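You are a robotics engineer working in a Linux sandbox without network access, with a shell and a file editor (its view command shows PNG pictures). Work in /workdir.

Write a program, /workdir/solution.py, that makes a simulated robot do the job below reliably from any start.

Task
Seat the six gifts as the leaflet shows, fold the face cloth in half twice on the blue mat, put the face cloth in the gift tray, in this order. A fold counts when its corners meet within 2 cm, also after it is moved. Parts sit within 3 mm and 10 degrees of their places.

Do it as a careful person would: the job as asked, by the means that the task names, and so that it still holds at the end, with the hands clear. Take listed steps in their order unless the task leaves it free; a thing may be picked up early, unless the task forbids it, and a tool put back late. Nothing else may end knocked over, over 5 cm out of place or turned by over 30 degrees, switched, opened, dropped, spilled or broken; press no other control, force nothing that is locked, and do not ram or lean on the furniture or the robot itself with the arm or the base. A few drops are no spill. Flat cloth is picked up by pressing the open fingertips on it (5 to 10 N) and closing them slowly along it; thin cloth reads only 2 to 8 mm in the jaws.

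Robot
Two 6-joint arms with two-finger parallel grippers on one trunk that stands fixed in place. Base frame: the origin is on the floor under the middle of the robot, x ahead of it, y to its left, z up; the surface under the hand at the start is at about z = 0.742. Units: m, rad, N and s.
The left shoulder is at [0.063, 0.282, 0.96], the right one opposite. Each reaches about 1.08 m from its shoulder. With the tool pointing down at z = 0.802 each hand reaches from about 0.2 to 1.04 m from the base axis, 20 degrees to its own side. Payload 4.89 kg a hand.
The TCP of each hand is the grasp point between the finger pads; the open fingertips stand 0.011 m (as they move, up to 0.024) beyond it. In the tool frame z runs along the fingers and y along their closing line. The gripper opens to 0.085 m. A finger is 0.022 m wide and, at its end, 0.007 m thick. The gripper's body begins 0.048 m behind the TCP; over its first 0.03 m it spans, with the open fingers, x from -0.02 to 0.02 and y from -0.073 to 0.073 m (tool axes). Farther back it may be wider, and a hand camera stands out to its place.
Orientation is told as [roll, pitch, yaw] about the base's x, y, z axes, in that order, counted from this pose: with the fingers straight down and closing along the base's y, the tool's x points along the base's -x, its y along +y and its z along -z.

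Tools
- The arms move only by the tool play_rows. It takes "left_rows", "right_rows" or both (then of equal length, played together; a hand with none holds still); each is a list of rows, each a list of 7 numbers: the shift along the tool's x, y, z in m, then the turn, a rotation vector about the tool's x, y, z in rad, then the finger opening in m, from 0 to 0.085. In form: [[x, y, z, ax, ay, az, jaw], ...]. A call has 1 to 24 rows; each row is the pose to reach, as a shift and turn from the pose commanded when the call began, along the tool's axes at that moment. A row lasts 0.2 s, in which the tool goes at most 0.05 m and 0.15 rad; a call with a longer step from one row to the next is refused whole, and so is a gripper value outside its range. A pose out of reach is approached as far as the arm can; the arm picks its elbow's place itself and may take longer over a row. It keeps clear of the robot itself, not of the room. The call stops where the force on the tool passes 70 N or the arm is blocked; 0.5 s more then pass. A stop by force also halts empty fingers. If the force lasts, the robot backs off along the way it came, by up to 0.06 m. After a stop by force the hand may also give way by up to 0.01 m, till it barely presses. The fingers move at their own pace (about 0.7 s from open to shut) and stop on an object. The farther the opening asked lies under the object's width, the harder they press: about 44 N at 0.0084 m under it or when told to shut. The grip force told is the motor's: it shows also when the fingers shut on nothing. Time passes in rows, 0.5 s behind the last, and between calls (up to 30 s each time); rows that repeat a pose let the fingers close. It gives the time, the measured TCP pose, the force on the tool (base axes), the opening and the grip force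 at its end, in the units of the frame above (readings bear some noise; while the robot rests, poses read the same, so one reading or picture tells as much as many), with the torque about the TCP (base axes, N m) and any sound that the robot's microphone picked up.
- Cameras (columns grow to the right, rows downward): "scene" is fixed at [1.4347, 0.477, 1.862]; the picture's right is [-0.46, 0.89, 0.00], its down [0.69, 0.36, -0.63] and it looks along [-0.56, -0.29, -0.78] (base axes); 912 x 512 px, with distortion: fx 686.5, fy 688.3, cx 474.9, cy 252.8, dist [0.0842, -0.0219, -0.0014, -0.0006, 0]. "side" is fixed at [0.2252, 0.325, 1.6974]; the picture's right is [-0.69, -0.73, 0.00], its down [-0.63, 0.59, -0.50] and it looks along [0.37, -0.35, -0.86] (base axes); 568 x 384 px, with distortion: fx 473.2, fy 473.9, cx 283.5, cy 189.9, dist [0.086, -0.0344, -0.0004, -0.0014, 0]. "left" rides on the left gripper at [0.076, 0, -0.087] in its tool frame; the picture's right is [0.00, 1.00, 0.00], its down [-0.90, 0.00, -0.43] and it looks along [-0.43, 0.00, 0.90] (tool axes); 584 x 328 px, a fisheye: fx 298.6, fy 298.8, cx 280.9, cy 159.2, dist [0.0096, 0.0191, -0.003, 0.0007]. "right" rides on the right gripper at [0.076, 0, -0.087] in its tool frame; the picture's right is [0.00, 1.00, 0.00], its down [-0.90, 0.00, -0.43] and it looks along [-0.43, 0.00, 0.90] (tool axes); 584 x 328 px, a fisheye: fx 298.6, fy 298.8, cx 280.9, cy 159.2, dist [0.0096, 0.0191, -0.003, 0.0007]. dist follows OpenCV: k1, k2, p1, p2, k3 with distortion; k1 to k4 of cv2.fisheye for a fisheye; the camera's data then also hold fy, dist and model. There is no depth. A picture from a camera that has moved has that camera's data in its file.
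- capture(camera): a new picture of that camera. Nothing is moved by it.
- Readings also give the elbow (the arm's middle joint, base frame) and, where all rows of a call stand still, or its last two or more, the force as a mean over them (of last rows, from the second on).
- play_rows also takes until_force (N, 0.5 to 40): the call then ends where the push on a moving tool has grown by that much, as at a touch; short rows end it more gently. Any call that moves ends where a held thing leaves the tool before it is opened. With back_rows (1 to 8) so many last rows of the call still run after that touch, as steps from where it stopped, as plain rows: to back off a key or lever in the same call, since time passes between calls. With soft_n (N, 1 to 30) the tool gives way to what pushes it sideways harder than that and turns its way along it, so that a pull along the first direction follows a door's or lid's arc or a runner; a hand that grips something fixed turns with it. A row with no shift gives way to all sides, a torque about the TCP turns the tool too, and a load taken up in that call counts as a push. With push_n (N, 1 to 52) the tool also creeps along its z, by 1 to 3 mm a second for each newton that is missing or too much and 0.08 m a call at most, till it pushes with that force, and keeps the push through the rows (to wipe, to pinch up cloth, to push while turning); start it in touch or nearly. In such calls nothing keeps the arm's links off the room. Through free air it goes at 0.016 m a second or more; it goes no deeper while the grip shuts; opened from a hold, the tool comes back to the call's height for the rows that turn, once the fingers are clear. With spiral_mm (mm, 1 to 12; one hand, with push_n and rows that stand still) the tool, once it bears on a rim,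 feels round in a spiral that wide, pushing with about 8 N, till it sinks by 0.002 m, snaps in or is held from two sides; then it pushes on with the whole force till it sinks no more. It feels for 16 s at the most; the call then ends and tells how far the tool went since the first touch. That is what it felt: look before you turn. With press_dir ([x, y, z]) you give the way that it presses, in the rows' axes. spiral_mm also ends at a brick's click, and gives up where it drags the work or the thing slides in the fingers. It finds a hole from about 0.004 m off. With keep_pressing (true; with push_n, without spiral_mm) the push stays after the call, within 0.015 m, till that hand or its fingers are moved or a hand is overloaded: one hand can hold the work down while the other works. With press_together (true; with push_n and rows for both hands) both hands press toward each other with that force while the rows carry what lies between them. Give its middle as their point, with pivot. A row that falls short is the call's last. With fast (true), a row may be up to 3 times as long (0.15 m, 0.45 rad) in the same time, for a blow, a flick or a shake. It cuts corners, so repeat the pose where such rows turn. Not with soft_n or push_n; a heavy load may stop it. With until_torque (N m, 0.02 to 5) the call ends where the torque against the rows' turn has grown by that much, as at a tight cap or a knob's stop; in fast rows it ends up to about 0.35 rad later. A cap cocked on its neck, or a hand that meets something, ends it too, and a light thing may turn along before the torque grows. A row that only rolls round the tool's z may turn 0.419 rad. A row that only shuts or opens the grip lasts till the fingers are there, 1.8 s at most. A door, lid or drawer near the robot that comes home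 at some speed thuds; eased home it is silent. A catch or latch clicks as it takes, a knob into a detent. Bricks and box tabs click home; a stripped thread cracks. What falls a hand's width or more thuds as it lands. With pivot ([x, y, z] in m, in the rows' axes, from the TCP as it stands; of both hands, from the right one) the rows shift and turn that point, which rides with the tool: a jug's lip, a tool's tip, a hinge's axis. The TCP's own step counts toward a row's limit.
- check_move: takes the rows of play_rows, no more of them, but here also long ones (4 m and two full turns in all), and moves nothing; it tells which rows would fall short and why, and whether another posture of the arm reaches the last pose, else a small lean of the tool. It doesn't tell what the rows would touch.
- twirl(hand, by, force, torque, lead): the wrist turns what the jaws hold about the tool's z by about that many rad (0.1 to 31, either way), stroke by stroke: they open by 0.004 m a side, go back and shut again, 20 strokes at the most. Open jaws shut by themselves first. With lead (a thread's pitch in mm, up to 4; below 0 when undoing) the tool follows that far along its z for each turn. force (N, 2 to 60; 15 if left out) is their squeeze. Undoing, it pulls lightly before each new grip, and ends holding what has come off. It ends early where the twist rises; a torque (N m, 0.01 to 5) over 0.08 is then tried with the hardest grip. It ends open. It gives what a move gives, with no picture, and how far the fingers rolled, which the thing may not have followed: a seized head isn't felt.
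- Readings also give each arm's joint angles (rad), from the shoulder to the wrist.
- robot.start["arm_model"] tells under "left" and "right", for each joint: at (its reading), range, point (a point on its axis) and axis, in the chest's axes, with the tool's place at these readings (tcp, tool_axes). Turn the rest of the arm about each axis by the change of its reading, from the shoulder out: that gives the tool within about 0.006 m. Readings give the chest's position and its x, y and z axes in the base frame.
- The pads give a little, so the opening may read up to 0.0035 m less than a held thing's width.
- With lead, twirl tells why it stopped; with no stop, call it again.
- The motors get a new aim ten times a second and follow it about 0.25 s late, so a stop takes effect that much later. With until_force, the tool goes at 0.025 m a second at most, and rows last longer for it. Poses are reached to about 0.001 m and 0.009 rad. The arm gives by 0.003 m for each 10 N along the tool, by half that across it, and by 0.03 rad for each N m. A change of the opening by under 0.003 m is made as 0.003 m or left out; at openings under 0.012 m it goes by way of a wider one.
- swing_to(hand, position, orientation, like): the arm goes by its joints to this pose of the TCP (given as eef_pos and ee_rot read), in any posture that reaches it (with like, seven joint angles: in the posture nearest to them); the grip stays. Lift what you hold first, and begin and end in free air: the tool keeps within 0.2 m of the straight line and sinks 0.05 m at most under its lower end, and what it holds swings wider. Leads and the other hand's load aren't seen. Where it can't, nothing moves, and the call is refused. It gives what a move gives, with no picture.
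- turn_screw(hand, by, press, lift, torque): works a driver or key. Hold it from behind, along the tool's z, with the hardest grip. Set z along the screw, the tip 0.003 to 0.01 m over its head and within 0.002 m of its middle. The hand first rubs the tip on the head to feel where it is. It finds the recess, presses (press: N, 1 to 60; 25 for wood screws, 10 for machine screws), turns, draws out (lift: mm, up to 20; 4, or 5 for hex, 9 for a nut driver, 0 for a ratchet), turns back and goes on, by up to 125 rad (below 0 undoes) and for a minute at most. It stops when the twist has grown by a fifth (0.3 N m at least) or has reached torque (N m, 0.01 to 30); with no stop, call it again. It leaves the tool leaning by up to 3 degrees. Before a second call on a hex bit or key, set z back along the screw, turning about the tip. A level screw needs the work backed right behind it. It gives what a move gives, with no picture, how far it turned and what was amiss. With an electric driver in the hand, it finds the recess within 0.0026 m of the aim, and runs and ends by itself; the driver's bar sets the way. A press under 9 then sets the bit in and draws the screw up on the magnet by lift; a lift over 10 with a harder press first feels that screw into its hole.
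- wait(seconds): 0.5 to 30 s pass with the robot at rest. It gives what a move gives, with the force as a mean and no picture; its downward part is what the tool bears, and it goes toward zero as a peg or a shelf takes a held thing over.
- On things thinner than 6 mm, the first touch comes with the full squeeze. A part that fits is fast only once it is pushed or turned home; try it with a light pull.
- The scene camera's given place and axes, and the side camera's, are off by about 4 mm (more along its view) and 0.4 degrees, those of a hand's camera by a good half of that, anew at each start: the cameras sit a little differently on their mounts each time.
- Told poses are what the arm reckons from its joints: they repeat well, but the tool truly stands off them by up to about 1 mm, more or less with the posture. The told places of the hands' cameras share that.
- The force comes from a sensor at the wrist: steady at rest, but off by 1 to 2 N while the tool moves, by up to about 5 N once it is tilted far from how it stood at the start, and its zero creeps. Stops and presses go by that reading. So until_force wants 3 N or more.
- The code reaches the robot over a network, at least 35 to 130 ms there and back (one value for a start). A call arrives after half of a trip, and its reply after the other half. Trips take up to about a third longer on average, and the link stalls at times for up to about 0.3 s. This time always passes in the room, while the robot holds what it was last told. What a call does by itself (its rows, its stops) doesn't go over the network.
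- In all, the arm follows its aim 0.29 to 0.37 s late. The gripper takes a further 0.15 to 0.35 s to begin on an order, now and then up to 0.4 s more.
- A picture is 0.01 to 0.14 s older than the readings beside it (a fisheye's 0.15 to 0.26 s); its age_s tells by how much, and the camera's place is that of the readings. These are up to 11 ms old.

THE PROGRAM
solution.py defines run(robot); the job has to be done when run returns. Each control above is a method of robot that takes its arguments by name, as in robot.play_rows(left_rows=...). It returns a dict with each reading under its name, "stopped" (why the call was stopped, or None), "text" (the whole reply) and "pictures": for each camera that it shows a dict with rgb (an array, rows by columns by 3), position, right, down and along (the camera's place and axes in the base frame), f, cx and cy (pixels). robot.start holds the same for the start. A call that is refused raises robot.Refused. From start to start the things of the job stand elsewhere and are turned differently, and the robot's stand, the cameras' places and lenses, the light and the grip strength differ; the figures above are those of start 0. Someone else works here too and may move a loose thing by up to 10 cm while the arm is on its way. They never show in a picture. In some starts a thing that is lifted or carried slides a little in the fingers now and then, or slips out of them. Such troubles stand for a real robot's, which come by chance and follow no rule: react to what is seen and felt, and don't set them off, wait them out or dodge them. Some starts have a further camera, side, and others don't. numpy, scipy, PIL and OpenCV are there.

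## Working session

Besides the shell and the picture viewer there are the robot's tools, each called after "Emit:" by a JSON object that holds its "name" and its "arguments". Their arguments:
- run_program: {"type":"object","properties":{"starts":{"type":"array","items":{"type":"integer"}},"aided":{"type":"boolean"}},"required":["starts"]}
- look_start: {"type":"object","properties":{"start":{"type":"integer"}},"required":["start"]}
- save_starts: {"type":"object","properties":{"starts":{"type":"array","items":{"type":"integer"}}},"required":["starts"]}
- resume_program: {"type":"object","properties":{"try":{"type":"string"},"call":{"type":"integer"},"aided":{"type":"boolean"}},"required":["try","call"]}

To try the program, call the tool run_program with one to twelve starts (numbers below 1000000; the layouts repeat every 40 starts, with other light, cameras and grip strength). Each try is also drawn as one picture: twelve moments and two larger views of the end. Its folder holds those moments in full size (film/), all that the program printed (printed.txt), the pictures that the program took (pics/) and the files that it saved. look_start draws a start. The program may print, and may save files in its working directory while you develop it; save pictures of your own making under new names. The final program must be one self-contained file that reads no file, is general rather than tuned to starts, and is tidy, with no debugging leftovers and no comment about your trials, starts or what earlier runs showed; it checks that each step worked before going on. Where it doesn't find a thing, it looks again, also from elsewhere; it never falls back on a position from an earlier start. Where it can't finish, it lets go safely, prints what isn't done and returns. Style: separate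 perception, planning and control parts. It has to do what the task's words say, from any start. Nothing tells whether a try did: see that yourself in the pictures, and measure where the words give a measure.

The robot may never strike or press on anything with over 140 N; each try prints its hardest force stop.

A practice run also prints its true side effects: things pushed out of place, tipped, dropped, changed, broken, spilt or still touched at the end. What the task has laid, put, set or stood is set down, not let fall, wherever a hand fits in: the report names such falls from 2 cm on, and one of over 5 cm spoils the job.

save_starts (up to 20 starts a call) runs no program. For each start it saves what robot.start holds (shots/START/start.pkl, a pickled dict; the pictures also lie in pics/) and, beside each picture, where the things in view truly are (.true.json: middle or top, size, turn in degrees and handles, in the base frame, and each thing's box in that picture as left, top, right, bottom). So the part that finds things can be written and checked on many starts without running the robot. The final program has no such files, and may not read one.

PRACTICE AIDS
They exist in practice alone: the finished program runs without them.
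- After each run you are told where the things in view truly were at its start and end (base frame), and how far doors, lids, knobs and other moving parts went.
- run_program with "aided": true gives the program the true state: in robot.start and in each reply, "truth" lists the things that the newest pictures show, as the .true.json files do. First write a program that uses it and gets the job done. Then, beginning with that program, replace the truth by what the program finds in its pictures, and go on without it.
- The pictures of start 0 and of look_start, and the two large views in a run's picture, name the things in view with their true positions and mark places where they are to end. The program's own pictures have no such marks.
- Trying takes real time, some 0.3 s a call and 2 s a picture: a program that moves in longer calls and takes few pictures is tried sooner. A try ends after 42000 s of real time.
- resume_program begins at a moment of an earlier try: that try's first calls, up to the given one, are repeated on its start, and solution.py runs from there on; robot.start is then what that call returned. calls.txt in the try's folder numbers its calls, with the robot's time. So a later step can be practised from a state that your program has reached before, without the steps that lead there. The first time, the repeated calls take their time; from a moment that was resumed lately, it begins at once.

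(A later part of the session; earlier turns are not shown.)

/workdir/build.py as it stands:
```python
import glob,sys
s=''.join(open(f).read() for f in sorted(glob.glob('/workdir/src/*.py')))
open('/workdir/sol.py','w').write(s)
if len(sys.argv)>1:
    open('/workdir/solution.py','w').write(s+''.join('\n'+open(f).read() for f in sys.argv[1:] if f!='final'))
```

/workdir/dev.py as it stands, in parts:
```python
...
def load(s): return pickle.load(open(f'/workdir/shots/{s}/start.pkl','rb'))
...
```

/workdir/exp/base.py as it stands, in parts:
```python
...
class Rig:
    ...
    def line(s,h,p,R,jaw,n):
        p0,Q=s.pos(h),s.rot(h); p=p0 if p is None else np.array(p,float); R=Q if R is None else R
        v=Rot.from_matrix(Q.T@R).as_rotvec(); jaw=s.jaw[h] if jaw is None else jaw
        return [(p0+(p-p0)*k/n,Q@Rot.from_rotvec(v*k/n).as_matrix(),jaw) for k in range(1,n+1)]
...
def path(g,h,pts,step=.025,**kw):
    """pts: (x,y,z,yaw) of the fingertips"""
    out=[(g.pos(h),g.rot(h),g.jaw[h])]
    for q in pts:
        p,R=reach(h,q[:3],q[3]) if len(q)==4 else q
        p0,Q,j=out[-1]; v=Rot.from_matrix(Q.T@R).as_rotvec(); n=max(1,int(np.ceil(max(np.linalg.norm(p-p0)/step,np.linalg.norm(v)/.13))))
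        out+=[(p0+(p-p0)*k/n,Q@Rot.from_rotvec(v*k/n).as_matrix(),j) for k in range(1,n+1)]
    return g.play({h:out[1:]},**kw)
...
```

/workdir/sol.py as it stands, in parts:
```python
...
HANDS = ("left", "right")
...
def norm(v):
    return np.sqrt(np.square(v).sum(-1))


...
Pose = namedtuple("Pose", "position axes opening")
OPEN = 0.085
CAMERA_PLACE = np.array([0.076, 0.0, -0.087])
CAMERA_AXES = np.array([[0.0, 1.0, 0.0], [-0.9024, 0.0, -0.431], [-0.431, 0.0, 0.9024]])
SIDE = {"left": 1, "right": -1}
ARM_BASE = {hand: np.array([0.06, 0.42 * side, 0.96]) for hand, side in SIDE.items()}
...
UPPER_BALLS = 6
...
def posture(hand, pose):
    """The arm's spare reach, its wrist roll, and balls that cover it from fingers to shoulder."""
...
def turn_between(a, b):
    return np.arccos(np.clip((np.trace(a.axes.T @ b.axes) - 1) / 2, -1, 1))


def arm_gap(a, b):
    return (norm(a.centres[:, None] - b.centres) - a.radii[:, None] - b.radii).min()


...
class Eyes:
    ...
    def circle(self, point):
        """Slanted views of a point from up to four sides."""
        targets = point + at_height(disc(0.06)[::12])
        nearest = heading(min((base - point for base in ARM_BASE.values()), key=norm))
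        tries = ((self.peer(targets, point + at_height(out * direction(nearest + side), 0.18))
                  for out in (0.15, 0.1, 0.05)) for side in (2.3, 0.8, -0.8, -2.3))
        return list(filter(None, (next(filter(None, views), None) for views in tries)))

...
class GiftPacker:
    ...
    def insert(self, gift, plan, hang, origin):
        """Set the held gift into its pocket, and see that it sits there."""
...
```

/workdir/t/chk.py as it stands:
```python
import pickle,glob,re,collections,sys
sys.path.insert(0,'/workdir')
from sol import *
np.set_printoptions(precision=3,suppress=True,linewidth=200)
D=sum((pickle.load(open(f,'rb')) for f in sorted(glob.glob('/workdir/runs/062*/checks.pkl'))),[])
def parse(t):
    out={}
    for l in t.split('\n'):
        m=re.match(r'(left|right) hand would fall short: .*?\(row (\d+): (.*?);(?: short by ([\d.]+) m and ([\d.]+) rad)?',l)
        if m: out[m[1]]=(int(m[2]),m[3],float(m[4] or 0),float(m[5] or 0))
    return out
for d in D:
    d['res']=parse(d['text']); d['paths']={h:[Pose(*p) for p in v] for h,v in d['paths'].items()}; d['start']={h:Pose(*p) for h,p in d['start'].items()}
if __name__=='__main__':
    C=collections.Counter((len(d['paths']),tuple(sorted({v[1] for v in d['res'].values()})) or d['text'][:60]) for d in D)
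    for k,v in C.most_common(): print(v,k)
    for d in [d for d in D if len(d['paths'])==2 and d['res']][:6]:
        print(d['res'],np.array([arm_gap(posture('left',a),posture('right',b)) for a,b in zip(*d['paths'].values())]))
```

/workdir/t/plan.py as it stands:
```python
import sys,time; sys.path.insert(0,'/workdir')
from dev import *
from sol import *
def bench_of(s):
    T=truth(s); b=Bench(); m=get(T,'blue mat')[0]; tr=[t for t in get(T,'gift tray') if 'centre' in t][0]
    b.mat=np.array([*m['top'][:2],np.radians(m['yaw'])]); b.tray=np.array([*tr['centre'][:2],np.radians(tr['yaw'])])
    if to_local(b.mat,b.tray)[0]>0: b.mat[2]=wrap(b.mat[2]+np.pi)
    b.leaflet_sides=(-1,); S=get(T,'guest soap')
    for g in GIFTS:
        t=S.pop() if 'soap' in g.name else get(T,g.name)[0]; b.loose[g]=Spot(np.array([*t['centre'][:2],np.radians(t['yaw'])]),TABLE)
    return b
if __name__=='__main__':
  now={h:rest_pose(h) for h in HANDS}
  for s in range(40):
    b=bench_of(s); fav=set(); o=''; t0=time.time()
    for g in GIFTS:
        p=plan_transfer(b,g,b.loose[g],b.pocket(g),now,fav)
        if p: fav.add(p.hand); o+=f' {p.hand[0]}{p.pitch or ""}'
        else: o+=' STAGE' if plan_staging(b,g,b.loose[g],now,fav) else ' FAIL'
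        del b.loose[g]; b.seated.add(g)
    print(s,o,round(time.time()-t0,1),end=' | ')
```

```bash
cd /workdir && cat > t/chk2.py <<'EOF'
from chk import *
pos,neg=[],[]
for d in D:
    why={v[1] for v in d['res'].values()}
    n=len(next(iter(d['paths'].values())))
    k=min([v[0] for v in d['res'].values()]+[n+1])
    def at(i): return [d['paths'][h][i] if h in d['paths'] else d['start'][h] for h in HANDS]
    if why=={'the arm would meet the other arm'}: pos.append(at(k-1)+[len(d['paths'])])
    if k>1:
        S=[at(i) for i in range(max(0,k-6),k-1)]
        g=[arm_gap(posture('left',a),posture('right',b)) for a,b in S]
        if min(g)<0.1: neg.append(S[int(np.argmin(g))]+[len(d['paths'])])
pickle.dump(([(tuple(a),tuple(b),n) for a,b,n in pos],[(tuple(a),tuple(b),n) for a,b,n in neg]),open('/workdir/t/arms.pkl','wb'))
def grp(i): return ['fin']*4+['knu']*2+['cam','g1','g2','ctr','bend','mid','wri']+['fore']*6+['elb','elb2']+['up']*5
G=grp(0)
def who(a,b):
    a,b=posture('left',a),posture('right',b); M=norm(a.centres[:,None]-b.centres)-a.radii[:,None]-b.radii
    i,j=np.unravel_index(M.argmin(),M.shape); return tuple(sorted((G[i],G[j]))),M.min()
P=collections.defaultdict(list);N=collections.defaultdict(list)
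for a,b,n in pos: w,g=who(a,b);P[w].append(g)
for a,b,n in neg: w,g=who(a,b);N[w].append(g)
for w in sorted(P,key=lambda w:-len(P[w]))[:45]:
    print(w,len(P[w]),'hit at',np.percentile(P[w],[50,90,100]),'free at',len(N[w]),np.percentile(N[w] or [9],[0,10]))
print(np.percentile(sum(P.values(),[]),[50,75,90,99,100]))
EOF
cd t && python chk2.py
```

```text
('ctr', 'up') 189 hit at [-0.008  0.023  0.054] free at 414 [-0.042 -0.009]
('ctr', 'elb2') 165 hit at [0.005 0.028 0.1  ] free at 297 [-0.05  -0.022]
('bend', 'ctr') 142 hit at [-0.022 -0.005  0.014] free at 487 [-0.047 -0.029]
('ctr', 'knu') 100 hit at [-0.016  0.006  0.027] free at 222 [-0.043 -0.028]
('bend', 'up') 99 hit at [-0.019  0.014  0.05 ] free at 230 [-0.041 -0.016]
('ctr', 'ctr') 97 hit at [-0.026 -0.016  0.007] free at 280 [-0.048 -0.034]
('cam', 'ctr') 93 hit at [-0.03  -0.008  0.064] free at 437 [-0.05  -0.029]
('cam', 'up') 70 hit at [-0.004  0.01   0.023] free at 170 [-0.037  0.002]
('bend', 'knu') 59 hit at [-0.01   0.004  0.018] free at 128 [-0.043 -0.026]
('ctr', 'fin') 54 hit at [-0.012  0.004  0.028] free at 194 [-0.04  -0.023]
('ctr', 'g2') 49 hit at [-0.02  -0.013 -0.004] free at 107 [-0.05  -0.036]
('ctr', 'g1') 45 hit at [-0.007  0.002  0.019] free at 81 [-0.048 -0.033]
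('knu', 'up') 43 hit at [0.018 0.043 0.107] free at 86 [-0.006  0.018]
('bend', 'g2') 37 hit at [-0.023 -0.01   0.001] free at 74 [-0.042 -0.028]
('bend', 'g1') 36 hit at [-0.012  0.     0.019] free at 52 [-0.039 -0.027]
('g2', 'knu') 33 hit at [-0.014 -0.004  0.05 ] free at 64 [-0.054 -0.031]
('bend', 'elb2') 33 hit at [-0.005  0.008  0.028] free at 49 [-0.033 -0.015]
('bend', 'cam') 26 hit at [-0.025  0.002  0.027] free at 118 [-0.037 -0.029]
('ctr', 'fore') 26 hit at [-0.01   0.007  0.033] free at 30 [-0.031 -0.01 ]
('cam', 'elb2') 21 hit at [-0.014  0.006  0.018] free at 55 [-0.031 -0.024]
('cam', 'g2') 15 hit at [-0.025 -0.015 -0.011] free at 97 [-0.057 -0.035]
('elb2', 'knu') 15 hit at [0.002 0.03  0.054] free at 34 [-0.046 -0.03 ]
('elb2', 'g2') 14 hit at [0.01  0.028 0.037] free at 26 [-0.04  -0.025]
('bend', 'fin') 13 hit at [-0.008  0.011  0.025] free at 51 [-0.027 -0.022]
('cam', 'fin') 11 hit at [-0.024  0.012  0.015] free at 93 [-0.039 -0.033]
('cam', 'wri') 10 hit at [-0.015  0.003  0.05 ] free at 59 [-0.017 -0.003]
('g1', 'up') 8 hit at [0.03  0.041 0.051] free at 12 [0.012 0.034]
('fin', 'g1') 8 hit at [-0.02  -0.007  0.001] free at 33 [-0.042 -0.034]
('cam', 'knu') 7 hit at [-0.032 -0.001  0.017] free at 150 [-0.045 -0.035]
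('g1', 'knu') 7 hit at [-0.033 -0.028 -0.026] free at 94 [-0.045 -0.034]
('g1', 'g2') 6 hit at [-0.02  -0.006 -0.   ] free at 7 [-0.026 -0.025]
('fin', 'g2') 6 hit at [-0.009 -0.006 -0.005] free at 14 [-0.037 -0.028]
('fin', 'up') 6 hit at [0.023 0.042 0.057] free at 16 [0.021 0.035]
('fin', 'knu') 5 hit at [-0.012 -0.007 -0.006] free at 69 [-0.033 -0.031]
('bend', 'wri') 5 hit at [-0.004  0.002  0.006] free at 6 [-0.     0.002]
('cam', 'cam') 4 hit at [0.008 0.044 0.059] free at 81 [-0.05  -0.032]
('fore', 'knu') 4 hit at [0.005 0.017 0.02 ] free at 4 [-0.022 -0.014]
('knu', 'wri') 3 hit at [0.005 0.017 0.02 ] free at 1 [-0.016 -0.016]
('g1', 'g1') 3 hit at [-0.029 -0.027 -0.027] free at 7 [-0.033 -0.032]
('elb2', 'g1') 3 hit at [0.019 0.028 0.031] free at 10 [-0.036 -0.03 ]
('elb2', 'fin') 3 hit at [-0.002  0.019  0.024] free at 7 [-0.038 -0.018]
('cam', 'g1') 2 hit at [-0.047 -0.046 -0.046] free at 109 [-0.052 -0.039]
('cam', 'fore') 2 hit at [-0.021 -0.016 -0.015] free at 6 [-0.016 -0.01 ]
('g2', 'up') 2 hit at [0.039 0.058 0.063] free at 2 [0.036 0.039]
('fin', 'wri') 2 hit at [0.047 0.082 0.091] free at 18 [0.008 0.009]
[-0.014  0.     0.018  0.05   0.107]
```

```bash
cd /workdir && cat > t/chk3.py <<'EOF'
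import pickle,sys
sys.path.insert(0,'/workdir')
from sol import *
from scipy.optimize import minimize
np.set_printoptions(precision=3,suppress=True,linewidth=200)
pos,neg=pickle.load(open('/workdir/t/arms.pkl','rb'))
def dist(S):
    return np.array([norm(posture('left',Pose(*a)).centres[:,None]-posture('right',Pose(*b)).centres) for a,b,n in S])
DP,DN=dist(pos),dist(neg); r0=posture('left',Pose(*pos[0][0])).radii
two=np.array([p[2]==2 for p in pos])
def gap(Dm,r): return (Dm-r[:,None]-r).min((1,2))
def loss(r):
    L=0;g=np.zeros_like(r)
    for Dm,s in ((DP,1),(DN,-1)):
        M=(Dm-r[:,None]-r).reshape(len(Dm),-1); k=M.argmin(1); x=s*M.min(1)/0.005
        L+=np.logaddexp(0,x).sum(); w=-s/0.005/(1+np.exp(-x))
        np.add.at(g,k//len(r),w); np.add.at(g,k%len(r),w)
    return L+2000*((r-r0)**2).sum(),g+4000*(r-r0)
r=minimize(loss,r0,jac=True,method='L-BFGS-B').x
print(r0);print(r)
for rr in (r0,r):
    print('hit',np.percentile(gap(DP,rr),[50,90,97,99,100]),'two',np.percentile(gap(DP,rr)[two],[50,90,97,99,100]),'free',np.percentile(gap(DN,rr),[0,1,10,25]))
g=gap(DP,r)
for i in np.argsort(-g)[:12]:
    M=DP[i]-r[:,None]-r; print(round(g[i],3),np.unravel_index(M.argmin(),M.shape),pos[i][2],pos[i][0][0],pos[i][0][1][:,2],pos[i][1][0],pos[i][1][1][:,2])
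EOF
cd t && python chk3.py
```

```text
[0.013 0.013 0.013 0.013 0.026 0.026 0.035 0.045 0.045 0.058 0.058 0.045 0.058 0.045 0.045 0.045 0.045 0.045 0.045 0.07  0.075 0.06  0.06  0.06  0.06  0.06 ]
[-0.     0.01  -0.01   0.005  0.014  0.013  0.009  0.024  0.038  0.044  0.046  0.045  0.074  0.045  0.045  0.06   0.036  0.058  0.045  0.062  0.082  0.094  0.058  0.057  0.065  0.1  ]
hit [-0.014  0.018  0.031  0.05   0.107] two [-0.014  0.013  0.029  0.037  0.1  ] free [-0.057 -0.041 -0.03  -0.022]
hit [0.003 0.024 0.036 0.052 0.089] two [0.006 0.026 0.038 0.046 0.088] free [-0.063 -0.026 -0.005  0.005]
0.089 (np.int64(1), np.int64(6)) 1 [0.542 0.141 1.03 ] [-0. -0. -1.] [0.402 0.139 0.89 ] [ 0.405  0.374 -0.834]
0.088 (np.int64(21), np.int64(9)) 2 [0.638 0.141 0.857] [-0.312 -0.082 -0.947] [0.366 0.098 1.013] [ 0.454  0.29  -0.843]
0.081 (np.int64(4), np.int64(23)) 1 [ 0.194 -0.089  1.067] [ 0.599  0.145 -0.787] [ 0.715 -0.306  1.021] [-0. -0. -1.]
0.079 (np.int64(4), np.int64(25)) 1 [ 0.203 -0.249  0.836] [-0.642 -0.131 -0.756] [ 0.715 -0.306  1.021] [-0. -0. -1.]
0.078 (np.int64(1), np.int64(12)) 1 [0.551 0.318 1.093] [-0. -0. -1.] [0.436 0.354 0.813] [ 0.449 -0.27  -0.852]
0.069 (np.int64(4), np.int64(8)) 2 [ 0.409 -0.119  0.902] [-0.64  -0.148 -0.754] [ 0.42  -0.3    0.805] [ 0.226 -0.307 -0.925]
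0.062 (np.int64(6), np.int64(6)) 1 [0.587 0.177 1.058] [-0. -0. -1.] [0.467 0.184 0.955] [ 0.372  0.019 -0.928]
0.06 (np.int64(20), np.int64(5)) 2 [ 0.762 -0.094  0.856] [-0.088 -0.167 -0.982] [ 0.383 -0.013  1.027] [-0.294 -0.015 -0.956]
0.058 (np.int64(6), np.int64(6)) 1 [0.542 0.141 1.03 ] [-0. -0. -1.] [0.424 0.192 0.935] [ 0.474  0.174 -0.863]
0.058 (np.int64(1), np.int64(25)) 1 [ 0.225 -0.368  0.875] [-0.508 -0.083 -0.857] [ 0.534 -0.381  1.054] [-0.  0. -1.]
0.057 (np.int64(6), np.int64(5)) 2 [ 0.404 -0.186  1.116] [ 0.681 -0.241 -0.691] [ 0.537 -0.171  1.219] [ 0.566  0.362 -0.74 ]
0.055 (np.int64(25), np.int64(1)) 1 [0.587 0.177 1.058] [-0. -0. -1.] [0.187 0.273 0.9  ] [-0.4   -0.156 -0.903]
```

```bash
cd /workdir && cat > t/chk4.py <<'EOF'
from chk import *
import matplotlib; matplotlib.use('Agg'); import matplotlib.pyplot as plt
B,F,J,K=[],[],[],[]
for d in D:
    if len(d['paths'])>1: continue
    (h,path),=d['paths'].items()
    r=d['res'].get(h)
    if not r: F.append((h,path[-1])); continue
    if 'body' in r[1]: B.append((h,path[r[0]-1]))
    if 'joint 6' in r[1]: J.append([turn_between(d['start'][h],path[r[0]-1]),posture(h,path[r[0]-1]).roll])
    if "can't take" in r[1]: K.append((h,path[r[0]-1],r))
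J=np.array(J); print(np.percentile(J[:,0],[0,5,50]))
for h,p,r in K:
    a=posture(h,p); print(h,r[0],r[2:],p.position,p.axes[:,2],round(a.slack,3),'centre out',round(norm((a.centres[9]-ARM_BASE[h])[:2]),3))
def feats(h,p):
    a=posture(h,p); M=norm(a.centres[:10,None]-a.centres[-UPPER_BALLS:])-a.radii[:10,None]-a.radii[-UPPER_BALLS:]
    return [M.min(),(a.centres[:13,0]-a.radii[:13]).min(),(norm(a.centres[:10,:2]-ARM_BASE[h][:2])-a.radii[:10]).min(),(norm(a.centres[:,:2])-a.radii).min(),(norm(a.centres[-UPPER_BALLS:,:2])).min()]
FB=np.array([feats(*b) for b in B]);FF=np.array([feats(*b) for b in F])
pickle.dump(([(h,tuple(p)) for h,p in B],[(h,tuple(p)) for h,p in F]),open('body.pkl','wb'))
f,ax=plt.subplots(1,3,figsize=(15,5))
for a,(i,j) in zip(ax,((0,1),(2,3),(0,3))):
    a.plot(FF[:,i],FF[:,j],'g.',ms=2);a.plot(FB[:,i],FB[:,j],'r.',ms=4);a.set_xlabel(['own upper','x','base','post','uppost'][i]);a.set_ylabel(['own upper','x','base','post','uppost'][j]);a.grid()
plt.tight_layout();plt.savefig('/workdir/v/body.png',dpi=80)
EOF
cd t && python chk4.py
```

```text
Traceback (most recent call last):
  File "/workdir/t/chk4.py", line 2, in <module>
    import matplotlib; matplotlib.use('Agg'); import matplotlib.pyplot as plt
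    ^^^^^^^^^^^^^^^^^
ModuleNotFoundError: No module named 'matplotlib'
```

```bash
cd /workdir/t && sed -i '/matplotlib/d; /^f,ax=/,$d' chk4.py && cat >> chk4.py <<'EOF'
im=np.full((450,1350,3),255,np.uint8)
for k,(i,j) in enumerate(((0,1),(2,3),(0,3))):
    px=lambda x,y:(int(450*k+100+x*900),int(350-y*900))
    for g in np.arange(-.1,.4,.05):
        cv2.line(im,px(g,-.1),px(g,.35),(200,200,200) if abs(g)>1e-6 else (0,0,0));cv2.line(im,px(-.1,g),px(.35,g),(200,200,200) if abs(g)>1e-6 else (0,0,0))
    for S,c in ((FF,(0,160,0)),(FB,(0,0,255))):
        for s in S:
            if s[i]<.35: cv2.circle(im,px(s[i],s[j]),1,c,-1)
cv2.imwrite('/workdir/v/body.png',im)
EOF
python chk4.py
```

```text
[2.952 3.037 3.089]
right 15 (0.003, 0.0) [ 0.232 -0.291  1.085] [ 0.47   0.043 -0.882] 0.141 centre out 0.132
left 20 (0.012, 0.192) [0.206 0.26  1.075] [ 0.53  -0.148 -0.835] 0.109 centre out 0.126
left 21 (0.015, 0.087) [0.15  0.317 1.208] [ 0.293  0.09  -0.952] 0.288 centre out 0.126
right 23 (0.009, 0.035) [ 0.24  -0.225  1.038] [ 0.503  0.325 -0.801] 0.084 centre out 0.13
right 22 (0.007, 0.087) [ 0.175 -0.325  1.096] [ 0.25  -0.091 -0.964] 0.186 centre out 0.129
right 22 (0.01, 0.035) [ 0.275 -0.322  1.136] [ 0.569  0.004 -0.823] 0.17 centre out 0.124
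left 18 (0.013, 0.07) [0.191 0.171 1.191] [ 0.401 -0.528 -0.749] 0.223 centre out 0.126
left 19 (0.006, 0.087) [0.218 0.333 1.122] [ 0.438  0.127 -0.89 ] 0.174 centre out 0.129
right 18 (0.013, 0.035) [ 0.22  -0.344  1.056] [ 0.455 -0.166 -0.875] 0.104 centre out 0.126
left 21 (0.016, 0.07) [0.213 0.386 1.016] [ 0.412  0.308 -0.857] 0.06 centre out 0.121
```

View /workdir/v/body.png

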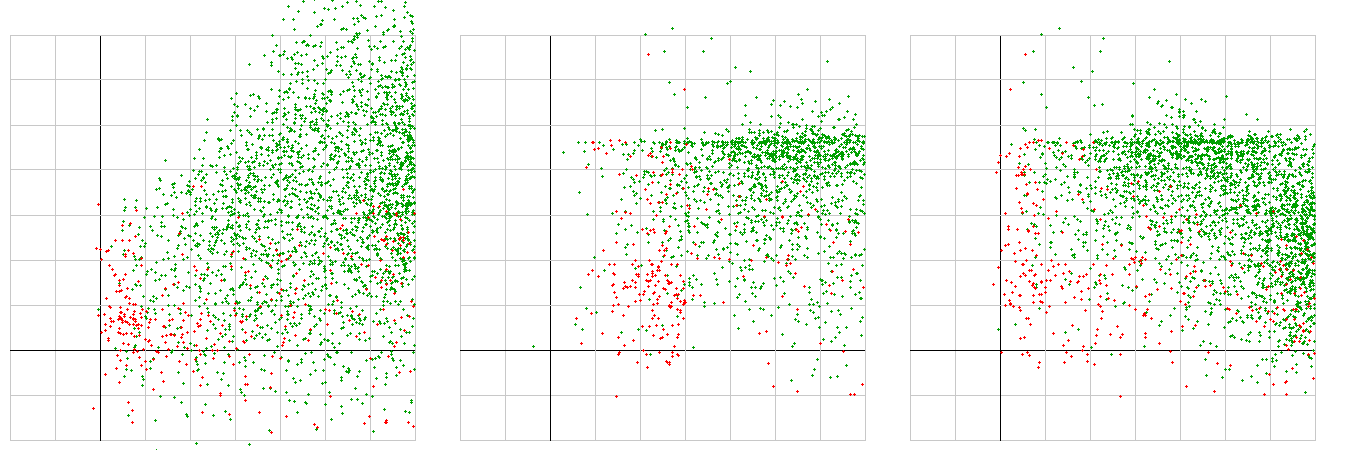

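```bash
cd /workdir/t && cat > chk5.py <<'EOF'
import pickle,sys
sys.path.insert(0,'/workdir')
from sol import *
np.set_printoptions(precision=3,suppress=True,linewidth=200)
B,F=pickle.load(open('body.pkl','rb'))
def arm(S):
    A=[posture(h,Pose(*p)) for h,p in S]; return np.array([a.centres*[1,SIDE[h],1] for a,(h,_) in zip(A,S)]),A[0].radii
(CB,r),(CF,_)=arm(B),arm(F)
def own(C): return (norm(C[:,:10,None]-C[:,None,-6:])-r[:10,None]-r[-6:]).min((1,2))
def base(C): return (norm(C[:,:10,:2]-[.06,.42])-r[:10]).min(1)
def xmin(C): return (C[:,:13,0]-r[:13]).min(1)
def beam(C,X,Z): return (np.maximum(C[:,:13,0]-X,C[:,:13,2]-Z)-r[:13]).min(1)
for o in (0.04,0.05,0.06):
  for x in (0.08,0.1,0.12,0.14,0.16,0.18):
    hb=(own(CB)<o)|(xmin(CB)<x); hf=(own(CF)<o)|(xmin(CF)<x); print(o,x,round(hb.mean(),3),round(hf.mean(),3))
hb=(own(CB)<.05)|(xmin(CB)<.14)
for i in np.flatnonzero(~hb)[:40]: print(CB[i,0],CB[i,9],CB[i,20],round(own(CB)[i],3),round(xmin(CB)[i],3),(CB[i,:13,0]-r[:13]).argmin())
EOF
python chk5.py
```

```text
0.04 0.08 0.77 0.188
0.04 0.1 0.827 0.236
0.04 0.12 0.893 0.299
0.04 0.14 0.942 0.37
0.04 0.16 0.989 0.447
0.04 0.18 0.995 0.533
0.05 0.08 0.778 0.191
0.05 0.1 0.833 0.239
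0.05 0.12 0.896 0.301
0.05 0.14 0.945 0.371
0.05 0.16 0.989 0.447
0.05 0.18 0.995 0.533
0.06 0.08 0.778 0.194
0.06 0.1 0.833 0.24
0.06 0.12 0.896 0.302
0.06 0.14 0.945 0.371
0.06 0.16 0.989 0.447
0.06 0.18 0.995 0.533
[ 0.195 -0.383  0.779] [ 0.302 -0.357  1.   ] [0.101 0.041 1.192] 0.353 0.149 6
[ 0.166 -0.08   0.797] [ 0.27  -0.083  1.026] [0.065 0.191 1.342] 0.329 0.152 10
[ 0.226 -0.356  0.809] [ 0.291 -0.182  0.978] [0.113 0.093 1.258] 0.298 0.147 1
[ 0.164 -0.342  0.761] [ 0.337 -0.323  0.943] [0.126 0.039 1.182] 0.349 0.151 0
[ 0.165 -0.011  0.787] [0.304 0.021 0.993] [0.09  0.213 1.353] 0.285 0.152 0
[0.201 0.367 0.785] [0.351 0.254 0.945] [0.128 0.278 1.377] 0.104 0.181 1
[ 0.191 -0.004  0.778] [ 0.319 -0.085  0.973] [0.098 0.171 1.328] 0.337 0.178 0
[0.201 0.424 0.83 ] [0.294 0.267 0.997] [0.    0.29  1.382] 0.092 0.152 10
[ 0.218 -0.41   0.766] [ 0.258 -0.279  0.972] [0.094 0.05  1.207] 0.303 0.16 10
[ 0.197 -0.392  0.803] [ 0.258 -0.283  1.016] [0.083 0.071 1.236] 0.318 0.154 4
[ 0.176 -0.39   0.84 ] [ 0.259 -0.361  1.071] [0.072 0.061 1.224] 0.353 0.141 4
[ 0.208 -0.246  0.8  ] [ 0.278 -0.138  1.011] [0.09  0.137 1.303] 0.31 0.16 6
[ 0.191 -0.305  0.741] [ 0.276 -0.322  0.978] [0.088 0.061 1.222] 0.358 0.158 1
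[ 0.192 -0.019  0.786] [ 0.268 -0.039  1.025] [0.046 0.227 1.362] 0.304 0.152 10
[ 0.191 -0.396  0.791] [ 0.302 -0.365  1.009] [0.1   0.041 1.19 ] 0.355 0.145 6
[ 0.212 -0.236  0.771] [ 0.286 -0.107  0.969] [0.116 0.121 1.285] 0.293 0.166 5
[0.16  0.138 0.793] [0.345 0.105 0.954] [0.111 0.238 1.363] 0.154 0.147 0
[ 0.215 -0.426  0.78 ] [ 0.245 -0.341  1.01 ] [0.077 0.045 1.201] 0.33 0.149 10
[ 0.167 -0.357  0.8  ] [ 0.244 -0.311  1.035] [0.07  0.072 1.238] 0.334 0.145 10
[0.249 0.426 0.867] [0.373 0.401 1.079] [0.007 0.255 1.37 ] 0.113 0.182 12
```

```bash
cd /workdir/t && sed -i '/^for o in/,$d' chk5.py && cat >> chk5.py <<'EOF'
def beam(C,X,Z): return (np.maximum(C[:,:10,0]-X,C[:,:10,2]-Z)-r[:10]).min(1)
def ctr(C): return norm(C[:,9,:2]-[.06,.42])
for X,Z,c in itertools.product((0.16,0.18),(0.9,1.1),(0.17,0.22,0.26,0.3)):
    f=lambda C:(beam(C,X,Z)<0)|(ctr(C)<c)
    print(X,Z,c,round(f(CB).mean(),3),round(f(CF).mean(),3))
X,Z,c=0.18,1.1,0.22
for i in np.flatnonzero(~f(CB))[:40]: print(CB[i,0],CB[i,9],CB[i,20],round(own(CB)[i],3),round(xmin(CB)[i],3),(CB[i,:13,0]-r[:13]).argmin(),round(ctr(CB)[i],3))
EOF
python chk5.py; cd ..; python - <<'EOF'
import json,glob,sys
from sol import *
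np.set_printoptions(precision=3,suppress=True,linewidth=200)
for f in sorted(glob.glob('runs/060_start428/pics/2[5-8]*.json')):
    j=json.load(open(f)); h=f.split('_')[-1][:-5]
    A=np.array([j['right'],j['down'],j['along']]).T@CAMERA_AXES; p=Pose(np.array(j['position'])-A@CAMERA_PLACE,A,OPEN); a=posture(h,p)
    print(f[-14:],p.position,A[:,2],a.centres[9],round(a.slack,3),round(a.roll,2))
EOF
sed -n 256,284p runs/060_start428/calls.txt | tr '\n' ';'
```

```text
0.16 0.9 0.17 0.567 0.098
0.16 0.9 0.22 0.874 0.126
0.16 0.9 0.26 0.921 0.156
0.16 0.9 0.3 0.956 0.227
0.16 1.1 0.17 0.658 0.203
0.16 1.1 0.22 0.904 0.223
0.16 1.1 0.26 0.94 0.247
0.16 1.1 0.3 0.973 0.305
0.18 0.9 0.17 0.603 0.133
0.18 0.9 0.22 0.91 0.16
0.18 0.9 0.26 0.953 0.19
0.18 0.9 0.3 0.978 0.257
0.18 1.1 0.17 0.748 0.254
0.18 1.1 0.22 0.951 0.274
0.18 1.1 0.26 0.975 0.296
0.18 1.1 0.3 0.989 0.349
[0.348 0.346 0.95 ] [0.26  0.522 1.1  ] [0.061 0.121 1.29 ] 0.023 0.048 12 0.225
[0.253 0.376 0.871] [0.315 0.482 1.085] [0.012 0.186 1.336] 0.002 0.1 12 0.262
[0.224 0.311 0.969] [0.29  0.413 1.189] [-0.11   0.145  1.267] 0.016 0.082 12 0.23
[0.199 0.273 0.956] [0.305 0.396 1.148] [-0.107  0.183  1.298] 0.009 0.111 12 0.246
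[0.201 0.367 0.785] [0.351 0.254 0.945] [0.128 0.278 1.377] 0.104 0.181 1 0.335
[0.224 0.35  0.971] [0.293 0.41  1.2  ] [-0.114  0.149  1.268] 0.028 0.084 12 0.233
[0.232 0.441 0.949] [0.312 0.539 1.161] [0.041 0.165 1.325] 0.046 0.094 12 0.279
[ 0.114 -0.161  1.232] [ 0.011 -0.121  1.458] [-0.066  0.358  1.383] 0.358 -0.063 10 0.544
[ 0.15  -0.03   1.213] [-0.015 -0.097  1.383] [-0.071  0.388  1.385] 0.348 -0.085 10 0.523
[0.268 0.432 0.909] [0.252 0.537 1.131] [0.075 0.101 1.271] 0.012 0.035 12 0.225
[0.202 0.326 1.045] [0.286 0.467 1.236] [-0.038  0.117  1.271] 0.021 0.072 12 0.23
[0.247 0.391 0.958] [0.297 0.515 1.171] [0.015 0.134 1.299] 0.022 0.077 12 0.255
[0.227 0.307 0.917] [0.339 0.386 1.123] [-0.071  0.224  1.338] 0.041 0.155 12 0.281
[0.296 0.432 0.939] [0.291 0.518 1.17 ] [0.019 0.127 1.293] 0.073 0.069 12 0.251
[0.237 0.426 1.119] [0.319 0.441 1.351] [-0.07   0.162  1.299] 0.146 0.106 12 0.26
[0.249 0.426 0.867] [0.373 0.401 1.079] [0.007 0.255 1.37 ] 0.113 0.182 12 0.314
[0.273 0.395 1.013] [0.265 0.542 1.211] [0.063 0.111 1.282] 0.037 0.05 12 0.239
[0.203 0.397 0.855] [0.32  0.467 1.061] [0.017 0.206 1.349] 0.032 0.11 12 0.264
/252_left.json [0.622 0.006 0.846] [-0.026 -0.12  -0.992] [0.628 0.035 1.086] 0.231 0.27
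263_right.json [ 0.617 -0.107  1.018] [-0.149  0.002 -0.989] [ 0.653 -0.107  1.257] 0.178 -0.28
265_right.json [ 0.554 -0.22   0.852] [-0.006 -0.001 -1.   ] [ 0.556 -0.219  1.094] 0.269 1.44
273_right.json [ 0.527 -0.18   0.82 ] [ 0.    -0.151 -0.989] [ 0.527 -0.144  1.059] 0.268 1.28
276_right.json [ 0.39  -0.069  0.919] [-0.12   0.095 -0.988] [ 0.419 -0.092  1.158] 0.25 -1.13
278_right.json [ 0.55  -0.222  0.838] [-0.005 -0.002 -1.   ] [ 0.551 -0.221  1.08 ] 0.26 -2.55
289_right.json [ 0.393 -0.212  1.022] [ 0.126  0.077 -0.989] [ 0.362 -0.231  1.261] 0.199 -2.8
256 591.5 s play_rows;257 592.9 s play_rows;258 593.3 s capture;259 596.9 s play_rows;260 598.0 s play_rows;261 599.1 s play_rows;262 601.1 s play_rows;263 603.0 s play_rows;264 608.6 s play_rows;265 614.1 s play_rows;266 615.1 s play_rows;267 616.3 s play_rows;268 617.2 s play_rows;269 620.9 s play_rows;270 622.0 s play_rows;271 624.8 s play_rows;272 626.7 s play_rows;273 627.7 s play_rows;274 629.6 s play_rows;275 630.6 s play_rows;276 632.8 s play_rows;277 635.5 s play_rows;278 636.5 s play_rows;279 637.5 s play_rows;280 640.4 s play_rows;281 643.2 s play_rows;282 648.3 s play_rows;283 648.7 s capture;284 653.9 s play_rows;
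```

```bash
cd /workdir/t && sed -i '/^def loss/,$d' chk3.py && cat >> chk3.py <<'EOF'
for tail in ([0.058]+[0.045]*6+[0.07,0.075]+[0.06]*5,[0.058]+[0.045]*6+[0.07]+[0.085]*6,[0.058]+[0.045]*6+[0.07]+[0.09]*6,[0.058]+[0.045]*6+[0.07]+[0.1]*6,[0.07]+[0.05]*6+[0.07]+[0.095,0.095,.075,.075,.075,.1]):
    rr=np.r_[r0[:12],tail]
    print('hit>0.02 %.3f two %.3f'%((gap(DP,rr)>.02).mean(),(gap(DP,rr)[two]>.02).mean()),np.percentile(gap(DP,rr)[two],[50,90,97,99,100]),'free lost %.3f'%(gap(DN,rr)<.02).mean())
EOF
python chk3.py; cd ..; grep -B3 -A2 "would meet" runs/058_start414/log.txt runs/059_start422/log.txt runs/056_start370/log.txt runs/056_start369/log.txt| cut -c14-170 | head -60; grep -l plan_workplaces t/*.py
```

```text
hit>0.02 0.085 two 0.065 [-0.014  0.013  0.029  0.037  0.1  ] free lost 0.674
hit>0.02 0.025 two 0.026 [-0.016  0.006  0.019  0.027  0.083] free lost 0.749
hit>0.02 0.020 two 0.018 [-0.018  0.003  0.016  0.025  0.078] free lost 0.768
hit>0.02 0.013 two 0.014 [-0.02  -0.     0.012  0.024  0.068] free lost 0.792
hit>0.02 0.016 two 0.013 [-0.019  0.001  0.013  0.025  0.073] free lost 0.773
t414/log.txt-[338 t802]    aim [('r', 2, 31), ('l', 3, 20)]
t414/log.txt-[341 t811]    pinch [('r', 5.6, 28, 'tilt 0.45'), ('l', 7.8, 21, 'tilt 0.00')]
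t414/log.txt-[344 t824]    taut 230 [0.7, 1.4] [7 4] [1, 1]
t414/log.txt:[348 t834] play !! a hand fell short right(row 2: the arm would meet the other arm; short by 0.036 m and 0.0 rad)
t414/log.txt-[355 t848] tray lost
t414/log.txt-[355 t848] cloth area 0.56 true 0.54 sides [244 249 235  27] diag [259 223] cand 1:4/0.9 3:114/0.4 2:3/0.7 0:4/0.8

t414/log.txt-[555 t1332]    aim [('r', 3, 33), ('l', 0, 66)]
t414/log.txt-[558 t1340]    pinch [('r', 7.0, 34, 'tilt 0.45'), ('l', 10.7, 41, 'tilt 0.00')]
t414/log.txt-[560 t1348]    taut 172 [1.6, 2.1] [8 6] [1, 1]
t414/log.txt:[564 t1358] play !! a hand fell short right(row 2: the arm would meet the other arm; short by 0.02 m and 0.0 rad)
t414/log.txt-[571 t1371] tray lost
t414/log.txt-[571 t1371] cloth area 0.34 true 0.34 sides [ 22 208  82 190] diag [196 208] cand 2:80/0.4 1:5/0.8 2:2/0.5 0:65/0.3 0:71/0.3 0:82/0.4 3:25/0.6
t414/log.txt-[574 t1382]    aim [('r', 2, 34), ('l', 0, 13)]
t414/log.txt-[577 t1391]    pinch [('r', 4.1, 41, 'tilt 0.45'), ('l', 10.0, 38, 'tilt 0.00')]
t414/log.txt-[580 t1402]    taut 212 [3.8, 4.8] [9 4] [0, 1]
t414/log.txt:[584 t1411] play !! a hand fell short right(row 2: the arm would meet the other arm; short by 0.034 m and 0.0 rad)
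t414/log.txt-[591 t1425] tray lost
t414/log.txt-[591 t1425] cloth area 0.49 true 0.48 sides [ 43 241 122 227] diag [213 264] cand 3:3/0.9 2:49/0.1 1:2/0.5 0:97/0.4 2:66/0.4 2:4/0.6
t414/log.txt-[594 t1437]    aim [('r', 3, 38), ('l', 0, 66)]
t414/log.txt-[597 t1445]    pinch [('r', 5.6, 9, 'tilt 0.45'), ('l', 7.8, 38, 'tilt 0.00')]
t414/log.txt-[600 t1456]    taut 230 [0.4, 1.6] [7 5] [1, 1]
t414/log.txt:[604 t1465] play !! a hand fell short right(row 2: the arm would meet the other arm; short by 0.036 m and 0.0 rad)
t414/log.txt-[611 t1479] tray lost
t414/log.txt-[611 t1479] cloth area 0.67 true 0.66 sides [ 55 229 243 239] diag [193 292] cand 2:2/0.9 0:109/0.6 3:4/0.5 1:8/0.3

t422/log.txt-[331 t848]    aim [('r', 1, 34), ('l', 3, 93)]
t422/log.txt-[334 t855]    pinch [('r', 4.1, 32, 'tilt 0.30'), ('l', 8.0, 30, 'tilt 0.30')]
t422/log.txt-[336 t863]    taut 187 [4.0, 2.7] [7 4] [1, 1]
t422/log.txt:[340 t872] play !! a hand fell short right(row 2: the arm would meet the other arm; short by 0.029 m and 0.0 rad)
t422/log.txt-[347 t888] cloth area 0.40 true 0.39 sides [168 144 121 143] diag [ 45 242] cand 0:2/0.4 0:38/0.4 3:45/0.1 2:115/0.1 3:98/0.4 3:5/0.9 1:5/0.4
t422/log.txt-[349 t892]    aim [('l', 3, 26)]

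t370/log.txt-[439 t1066]   LIE sea s 0.88 at [-52  34] 17 tilt 90 / 90 err 2
t370/log.txt-[439 t1066]   COAX [-30   0   0]
t370/log.txt-[444 t1088]    touch 2.4 [-0.2  0.6  0.4]
t370/log.txt:[453 t1115] play !! a hand fell short left (row 6: the arm would meet the other arm; short by 0.009 m and 0.017 rad)
t370/log.txt:[454 t1116] play !! a hand fell short left (row 1: the arm would meet the other arm; short by 0.024 m and 0.052 rad)
t370/log.txt-[461 t1127]   LIE sea s 0.85 at [-25  41] 17 tilt 90 / 90 err 2
t370/log.txt-[461 t1127]   TURN l w25+20 p-15>-15 r-0 up0

t369/log.txt-[201 t533]    seated err [ 1.  -0.5] -1deg foot 0.766 tilt 0
t369/log.txt-[201 t533] mount left [ 2.7  3.  -1.5 -5.1  6.4 -0.1] tray [ 0.3915 -0.2554  3.319 ] [[0.391, -0.255, 0.759]]
t369/log.txt-[203 t539] eye cream pot left [0.    0.    3.142 0.02 ]  err [0.  0.1] 0deg foot 0.742 tilt 0
t369/log.txt:[211 t560] play !! a hand fell short left (row 8: the arm would meet the other arm; short by 0.006 m and 0.157 rad)
t369/log.txt:[212 t560] play !! a hand fell short left (row 1: the arm would meet the other arm; short by 0.005 m and 0.0 rad)
t369/log.txt-[215 t564] mount left [ 2.7  3.  -1.5 -5.1  6.4 -0.1] tray [ 0.3915 -0.2554  3.319 ] [[0.391, -0.255, 0.759]]
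t369/log.txt-[215 t564] mount right [-1.6 -1.  -1.4  1.9 -2.2 -0.5] tray [ 0.3915 -0.2554  3.319 ] [[0.391, -0.255, 0.759]]

t369/log.txt-[226 t592]    seated err [ 1.4 -0.3] 0deg foot 0.766 tilt 0
t369/log.txt-[226 t592] mount right [-1.6 -1.  -1.4  1.9 -2.2 -0.5] tray [ 0.3919 -0.2551  3.3202] [[0.391, -0.255, 0.759]]
t369/log.txt-[228 t599] lip balm pot right [0.    0.    3.142 0.02 ]  err [-0.4 -0.3] 0deg foot 0.742 tilt 0
t369/log.txt:[238 t626] play !! a hand fell short right(row 1: the arm would meet the robot's body; short by 0.013 m and 0.0 rad)
t369/log.txt-[241 t629] mount left [ 2.7  3.  -1.5 -5.1  6.4 -0.1] tray [ 0.3919 -0.2551  3.3202] [[0.391, -0.255, 0.759]]
t369/log.txt-[241 t629] mount right [-1.6 -1.  -1.4  1.9 -2.2 -0.5] tray [ 0.3919 -0.2551  3.3202] [[0.391, -0.255, 0.759]]
t/wp2.py
```

```bash
cd /workdir && sed -n 226,243p runs/056_start369/calls.txt | tr '\n' ';'; python - <<'EOF'
import json,glob,sys
from sol import *
np.set_printoptions(precision=3,suppress=True,linewidth=200)
for f in sorted(glob.glob('runs/056_start369/pics/2[3-6]*.json')):
    j=json.load(open(f)); h=f.split('_')[-1][:-5]
    if h not in HANDS: continue
    A=np.array([j['right'],j['down'],j['along']]).T@CAMERA_AXES; p=Pose(np.array(j['position'])-A@CAMERA_PLACE,A,OPEN); a=posture(h,p)
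    print(f[-14:],p.position,A[:,2],a.centres[9],round(a.slack,3),round(a.roll,2))
EOF
cat t/wp2.py; nproc; ls t
```

```text
226 592.7 s capture;227 599.4 s play_rows;228 599.8 s capture;229 601.2 s play_rows;230 603.4 s play_rows;231 605.9 s play_rows;232 607.1 s play_rows;233 611.5 s play_rows;234 617.1 s play_rows;235 619.0 s play_rows;236 622.4 s play_rows;237 624.7 s play_rows;238 625.6 s play_rows;239 626.8 s play_rows;240 628.0 s play_rows;241 629.2 s play_rows;242 632.6 s play_rows;243 633.0 s capture;230_right.json [ 0.39  -0.165  0.854] [-0.002 -0.003 -1.   ] [ 0.39  -0.165  1.096] 0.155 1.43
238_right.json [ 0.389 -0.165  0.883] [ 0.002 -0.    -1.   ] [ 0.388 -0.165  1.125] 0.167 1.42
/240_left.json [ 0.661 -0.17   0.863] [-0.     0.001 -1.   ] [ 0.662 -0.17   1.105] 0.071 0.62
/255_left.json [ 0.358 -0.15   0.966] [-0.105  0.099 -0.99 ] [ 0.383 -0.174  1.205] 0.196 0.09
/257_left.json [ 0.394 -0.198  0.911] [-0.418  0.114 -0.901] [ 0.496 -0.226  1.129] 0.111 -2.64
/260_left.json [ 0.331 -0.241  0.911] [-0.001  0.43  -0.903] [ 0.331 -0.346  1.13 ] 0.078 2.68
/263_left.json [ 0.304 -0.204  0.911] [ 0.416 -0.107 -0.903] [ 0.203 -0.178  1.13 ] 0.294 0.8
/265_left.json [ 0.361 -0.155  0.912] [ 0.002 -0.432 -0.902] [ 0.36 -0.05  1.13] 0.298 -0.76
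267_right.json [ 0.566 -0.434  0.865] [ 0.003 -0.002 -1.   ] [ 0.565 -0.434  1.107] 0.244 0.3
import sys; sys.path.insert(0,'/workdir/t')
from plan import *
from multiprocessing import Pool
def one(s):
    b=bench_of(s); t0=time.time(); W,l=plan_workplaces(b); t=time.time()-t0; o=[]; w=W[0]
    for a,e in zip(w,np.roll(w,-1,0)):
        i=GRIP_INSET*unit(e-a); G=[scoop_grip(p,heading(e-a)+np.pi/2,1) for p in (a+i,e-i)]; o.append('%.1f'%slant(plan_spread(b,G,W)))
    return '%d: %.1f n%d %s %ds %ds'%(s,l,len(W),'/'.join(o).replace('inf','-').replace('0.',''),t,time.time()-t0-t)
print(' | '.join(Pool(2).map(one,range(40))))
2
arms.pkl
ba.py
body.pkl
caps.py
carry.py
cast.py
chk.py
chk2.py
chk3.py
chk4.py
chk5.py
col.py
cp.py
cv2v.py
d2.py
d3.py
d4.py
d5.py
d6.py
drops.py
ds.py
endm.py
ev.py
feat.py
fp.py
fplan.py
gap.py
hem.py
hem2.py
hem3.py
hem4.py
hemall.py
hs.py
inhand.py
lay.py
lie.py
mc.py
mc2.py
moved.py
one.py
pairs.py
pk.py
pk2.py
pk3.py
pk4.py
plan.py
r65.py
rg.py
shots.py
show.py
sit.py
sqerr.py
st.py
states.py
survey.py
tips.py
tray.py
trk.py
unf.py
wedge.py
wp.py
wp2.py
```

```bash
cd /workdir && cp -r src src_old8 && cat ed.py && python build.py && (time python t/wp2.py) > /tmp/wp_before.txt 2>&1; cat /tmp/wp_before.txt; cat t/plan.py | head -30
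```

```text
import glob
def _f(a):
    F=[f for f in sorted(glob.glob('/workdir/src/*.py')) if a in open(f).read()]; assert len(F)==1 and open(F[0]).read().count(a)==1,(a,F); return F[0]
def sub(a,b,new):
    p=_f(a); s=open(p).read(); i=s.index(a); j=s.index(b,i+1) if b else len(s); open(p,'w').write(s[:i]+new+s[j:])
def rep(a,b):
    p=_f(a); s=open(p).read(); open(p,'w').write(s.replace(a,b))
0: 0.0 n5 1/1/1/0 7s 1s | 1: 0.0 n5 -/1/3/0 3s 1s | 2: 0.0 n5 -/-/3/0 4s 1s | 3: 0.0 n5 1/-/3/0 7s 1s | 4: 0.0 n5 1/1/3/0 4s 1s | 5: 0.1 n4 -/-/-/1 19s 0s | 6: 0.0 n5 -/3/1/0 4s 1s | 7: 0.0 n5 6/8/3/0 7s 1s | 8: 0.0 n5 -/3/1/0 5s 1s | 9: 0.0 n5 -/1/0/0 2s 1s | 10: 0.0 n5 -/-/1/0 5s 0s | 11: 0.0 n4 -/5/1/1 5s 1s | 12: 0.0 n5 1/-/-/1 3s 1s | 13: 0.0 n5 -/6/-/0 3s 3s | 14: 0.0 n5 1/-/-/1 3s 2s | 15: 0.0 n5 1/0/3/0 3s 2s | 16: 0.0 n5 1/1/1/0 3s 2s | 17: 0.0 n4 3/1/1/0 3s 1s | 18: 0.0 n5 -/-/1/0 3s 0s | 19: 0.0 n4 1/4/1/0 5s 1s | 20: 0.0 n5 1/1/1/0 6s 1s | 21: 0.0 n5 -/-/-/3 13s 2s | 22: 0.6 n3 3/-/-/4 25s 0s | 23: 0.0 n5 4/1/1/0 4s 1s | 24: 0.0 n5 6/3/1/0 4s 1s | 25: 0.1 n4 -/-/-/1 4s 1s | 26: 0.0 n5 3/-/-/1 5s 1s | 27: 0.0 n4 -/3/1/0 4s 1s | 28: 0.0 n5 5/1/1/0 7s 1s | 29: 0.0 n5 6/1/1/0 4s 1s | 30: 0.0 n5 -/0/1/0 3s 1s | 31: 0.0 n4 -/-/-/1 5s 0s | 32: 0.0 n5 3/-/1/0 2s 0s | 33: 0.0 n5 1/-/1/0 3s 1s | 34: 0.0 n5 1/1/1/0 2s 1s | 35: 0.0 n5 3/3/1/1 5s 1s | 36: 0.0 n5 1/5/1/0 10s 1s | 37: 0.0 n4 3/1/1/0 3s 1s | 38: 0.0 n5 3/-/-/0 8s 2s | 39: 0.0 n5 -/3/1/0 3s 1s

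real	2m47.657s
user	4m52.037s
sys	0m0.146s
import sys,time; sys.path.insert(0,'/workdir')
from dev import *
from sol import *
def bench_of(s):
    T=truth(s); b=Bench(); m=get(T,'blue mat')[0]; tr=[t for t in get(T,'gift tray') if 'centre' in t][0]
    b.mat=np.array([*m['top'][:2],np.radians(m['yaw'])]); b.tray=np.array([*tr['centre'][:2],np.radians(tr['yaw'])])
    if to_local(b.mat,b.tray)[0]>0: b.mat[2]=wrap(b.mat[2]+np.pi)
    b.leaflet_sides=(-1,); S=get(T,'guest soap')
    for g in GIFTS:
        t=S.pop() if 'soap' in g.name else get(T,g.name)[0]; b.loose[g]=Spot(np.array([*t['centre'][:2],np.radians(t['yaw'])]),TABLE)
    return b
if __name__=='__main__':
  now={h:rest_pose(h) for h in HANDS}
  for s in range(40):
    b=bench_of(s); fav=set(); o=''; t0=time.time()
    for g in GIFTS:
        p=plan_transfer(b,g,b.loose[g],b.pocket(g),now,fav)
        if p: fav.add(p.hand); o+=f' {p.hand[0]}{p.pitch or ""}'
        else: o+=' STAGE' if plan_staging(b,g,b.loose[g],now,fav) else ' FAIL'
        del b.loose[g]; b.seated.add(g)
    print(s,o,round(time.time()-t0,1),end=' | ')
```

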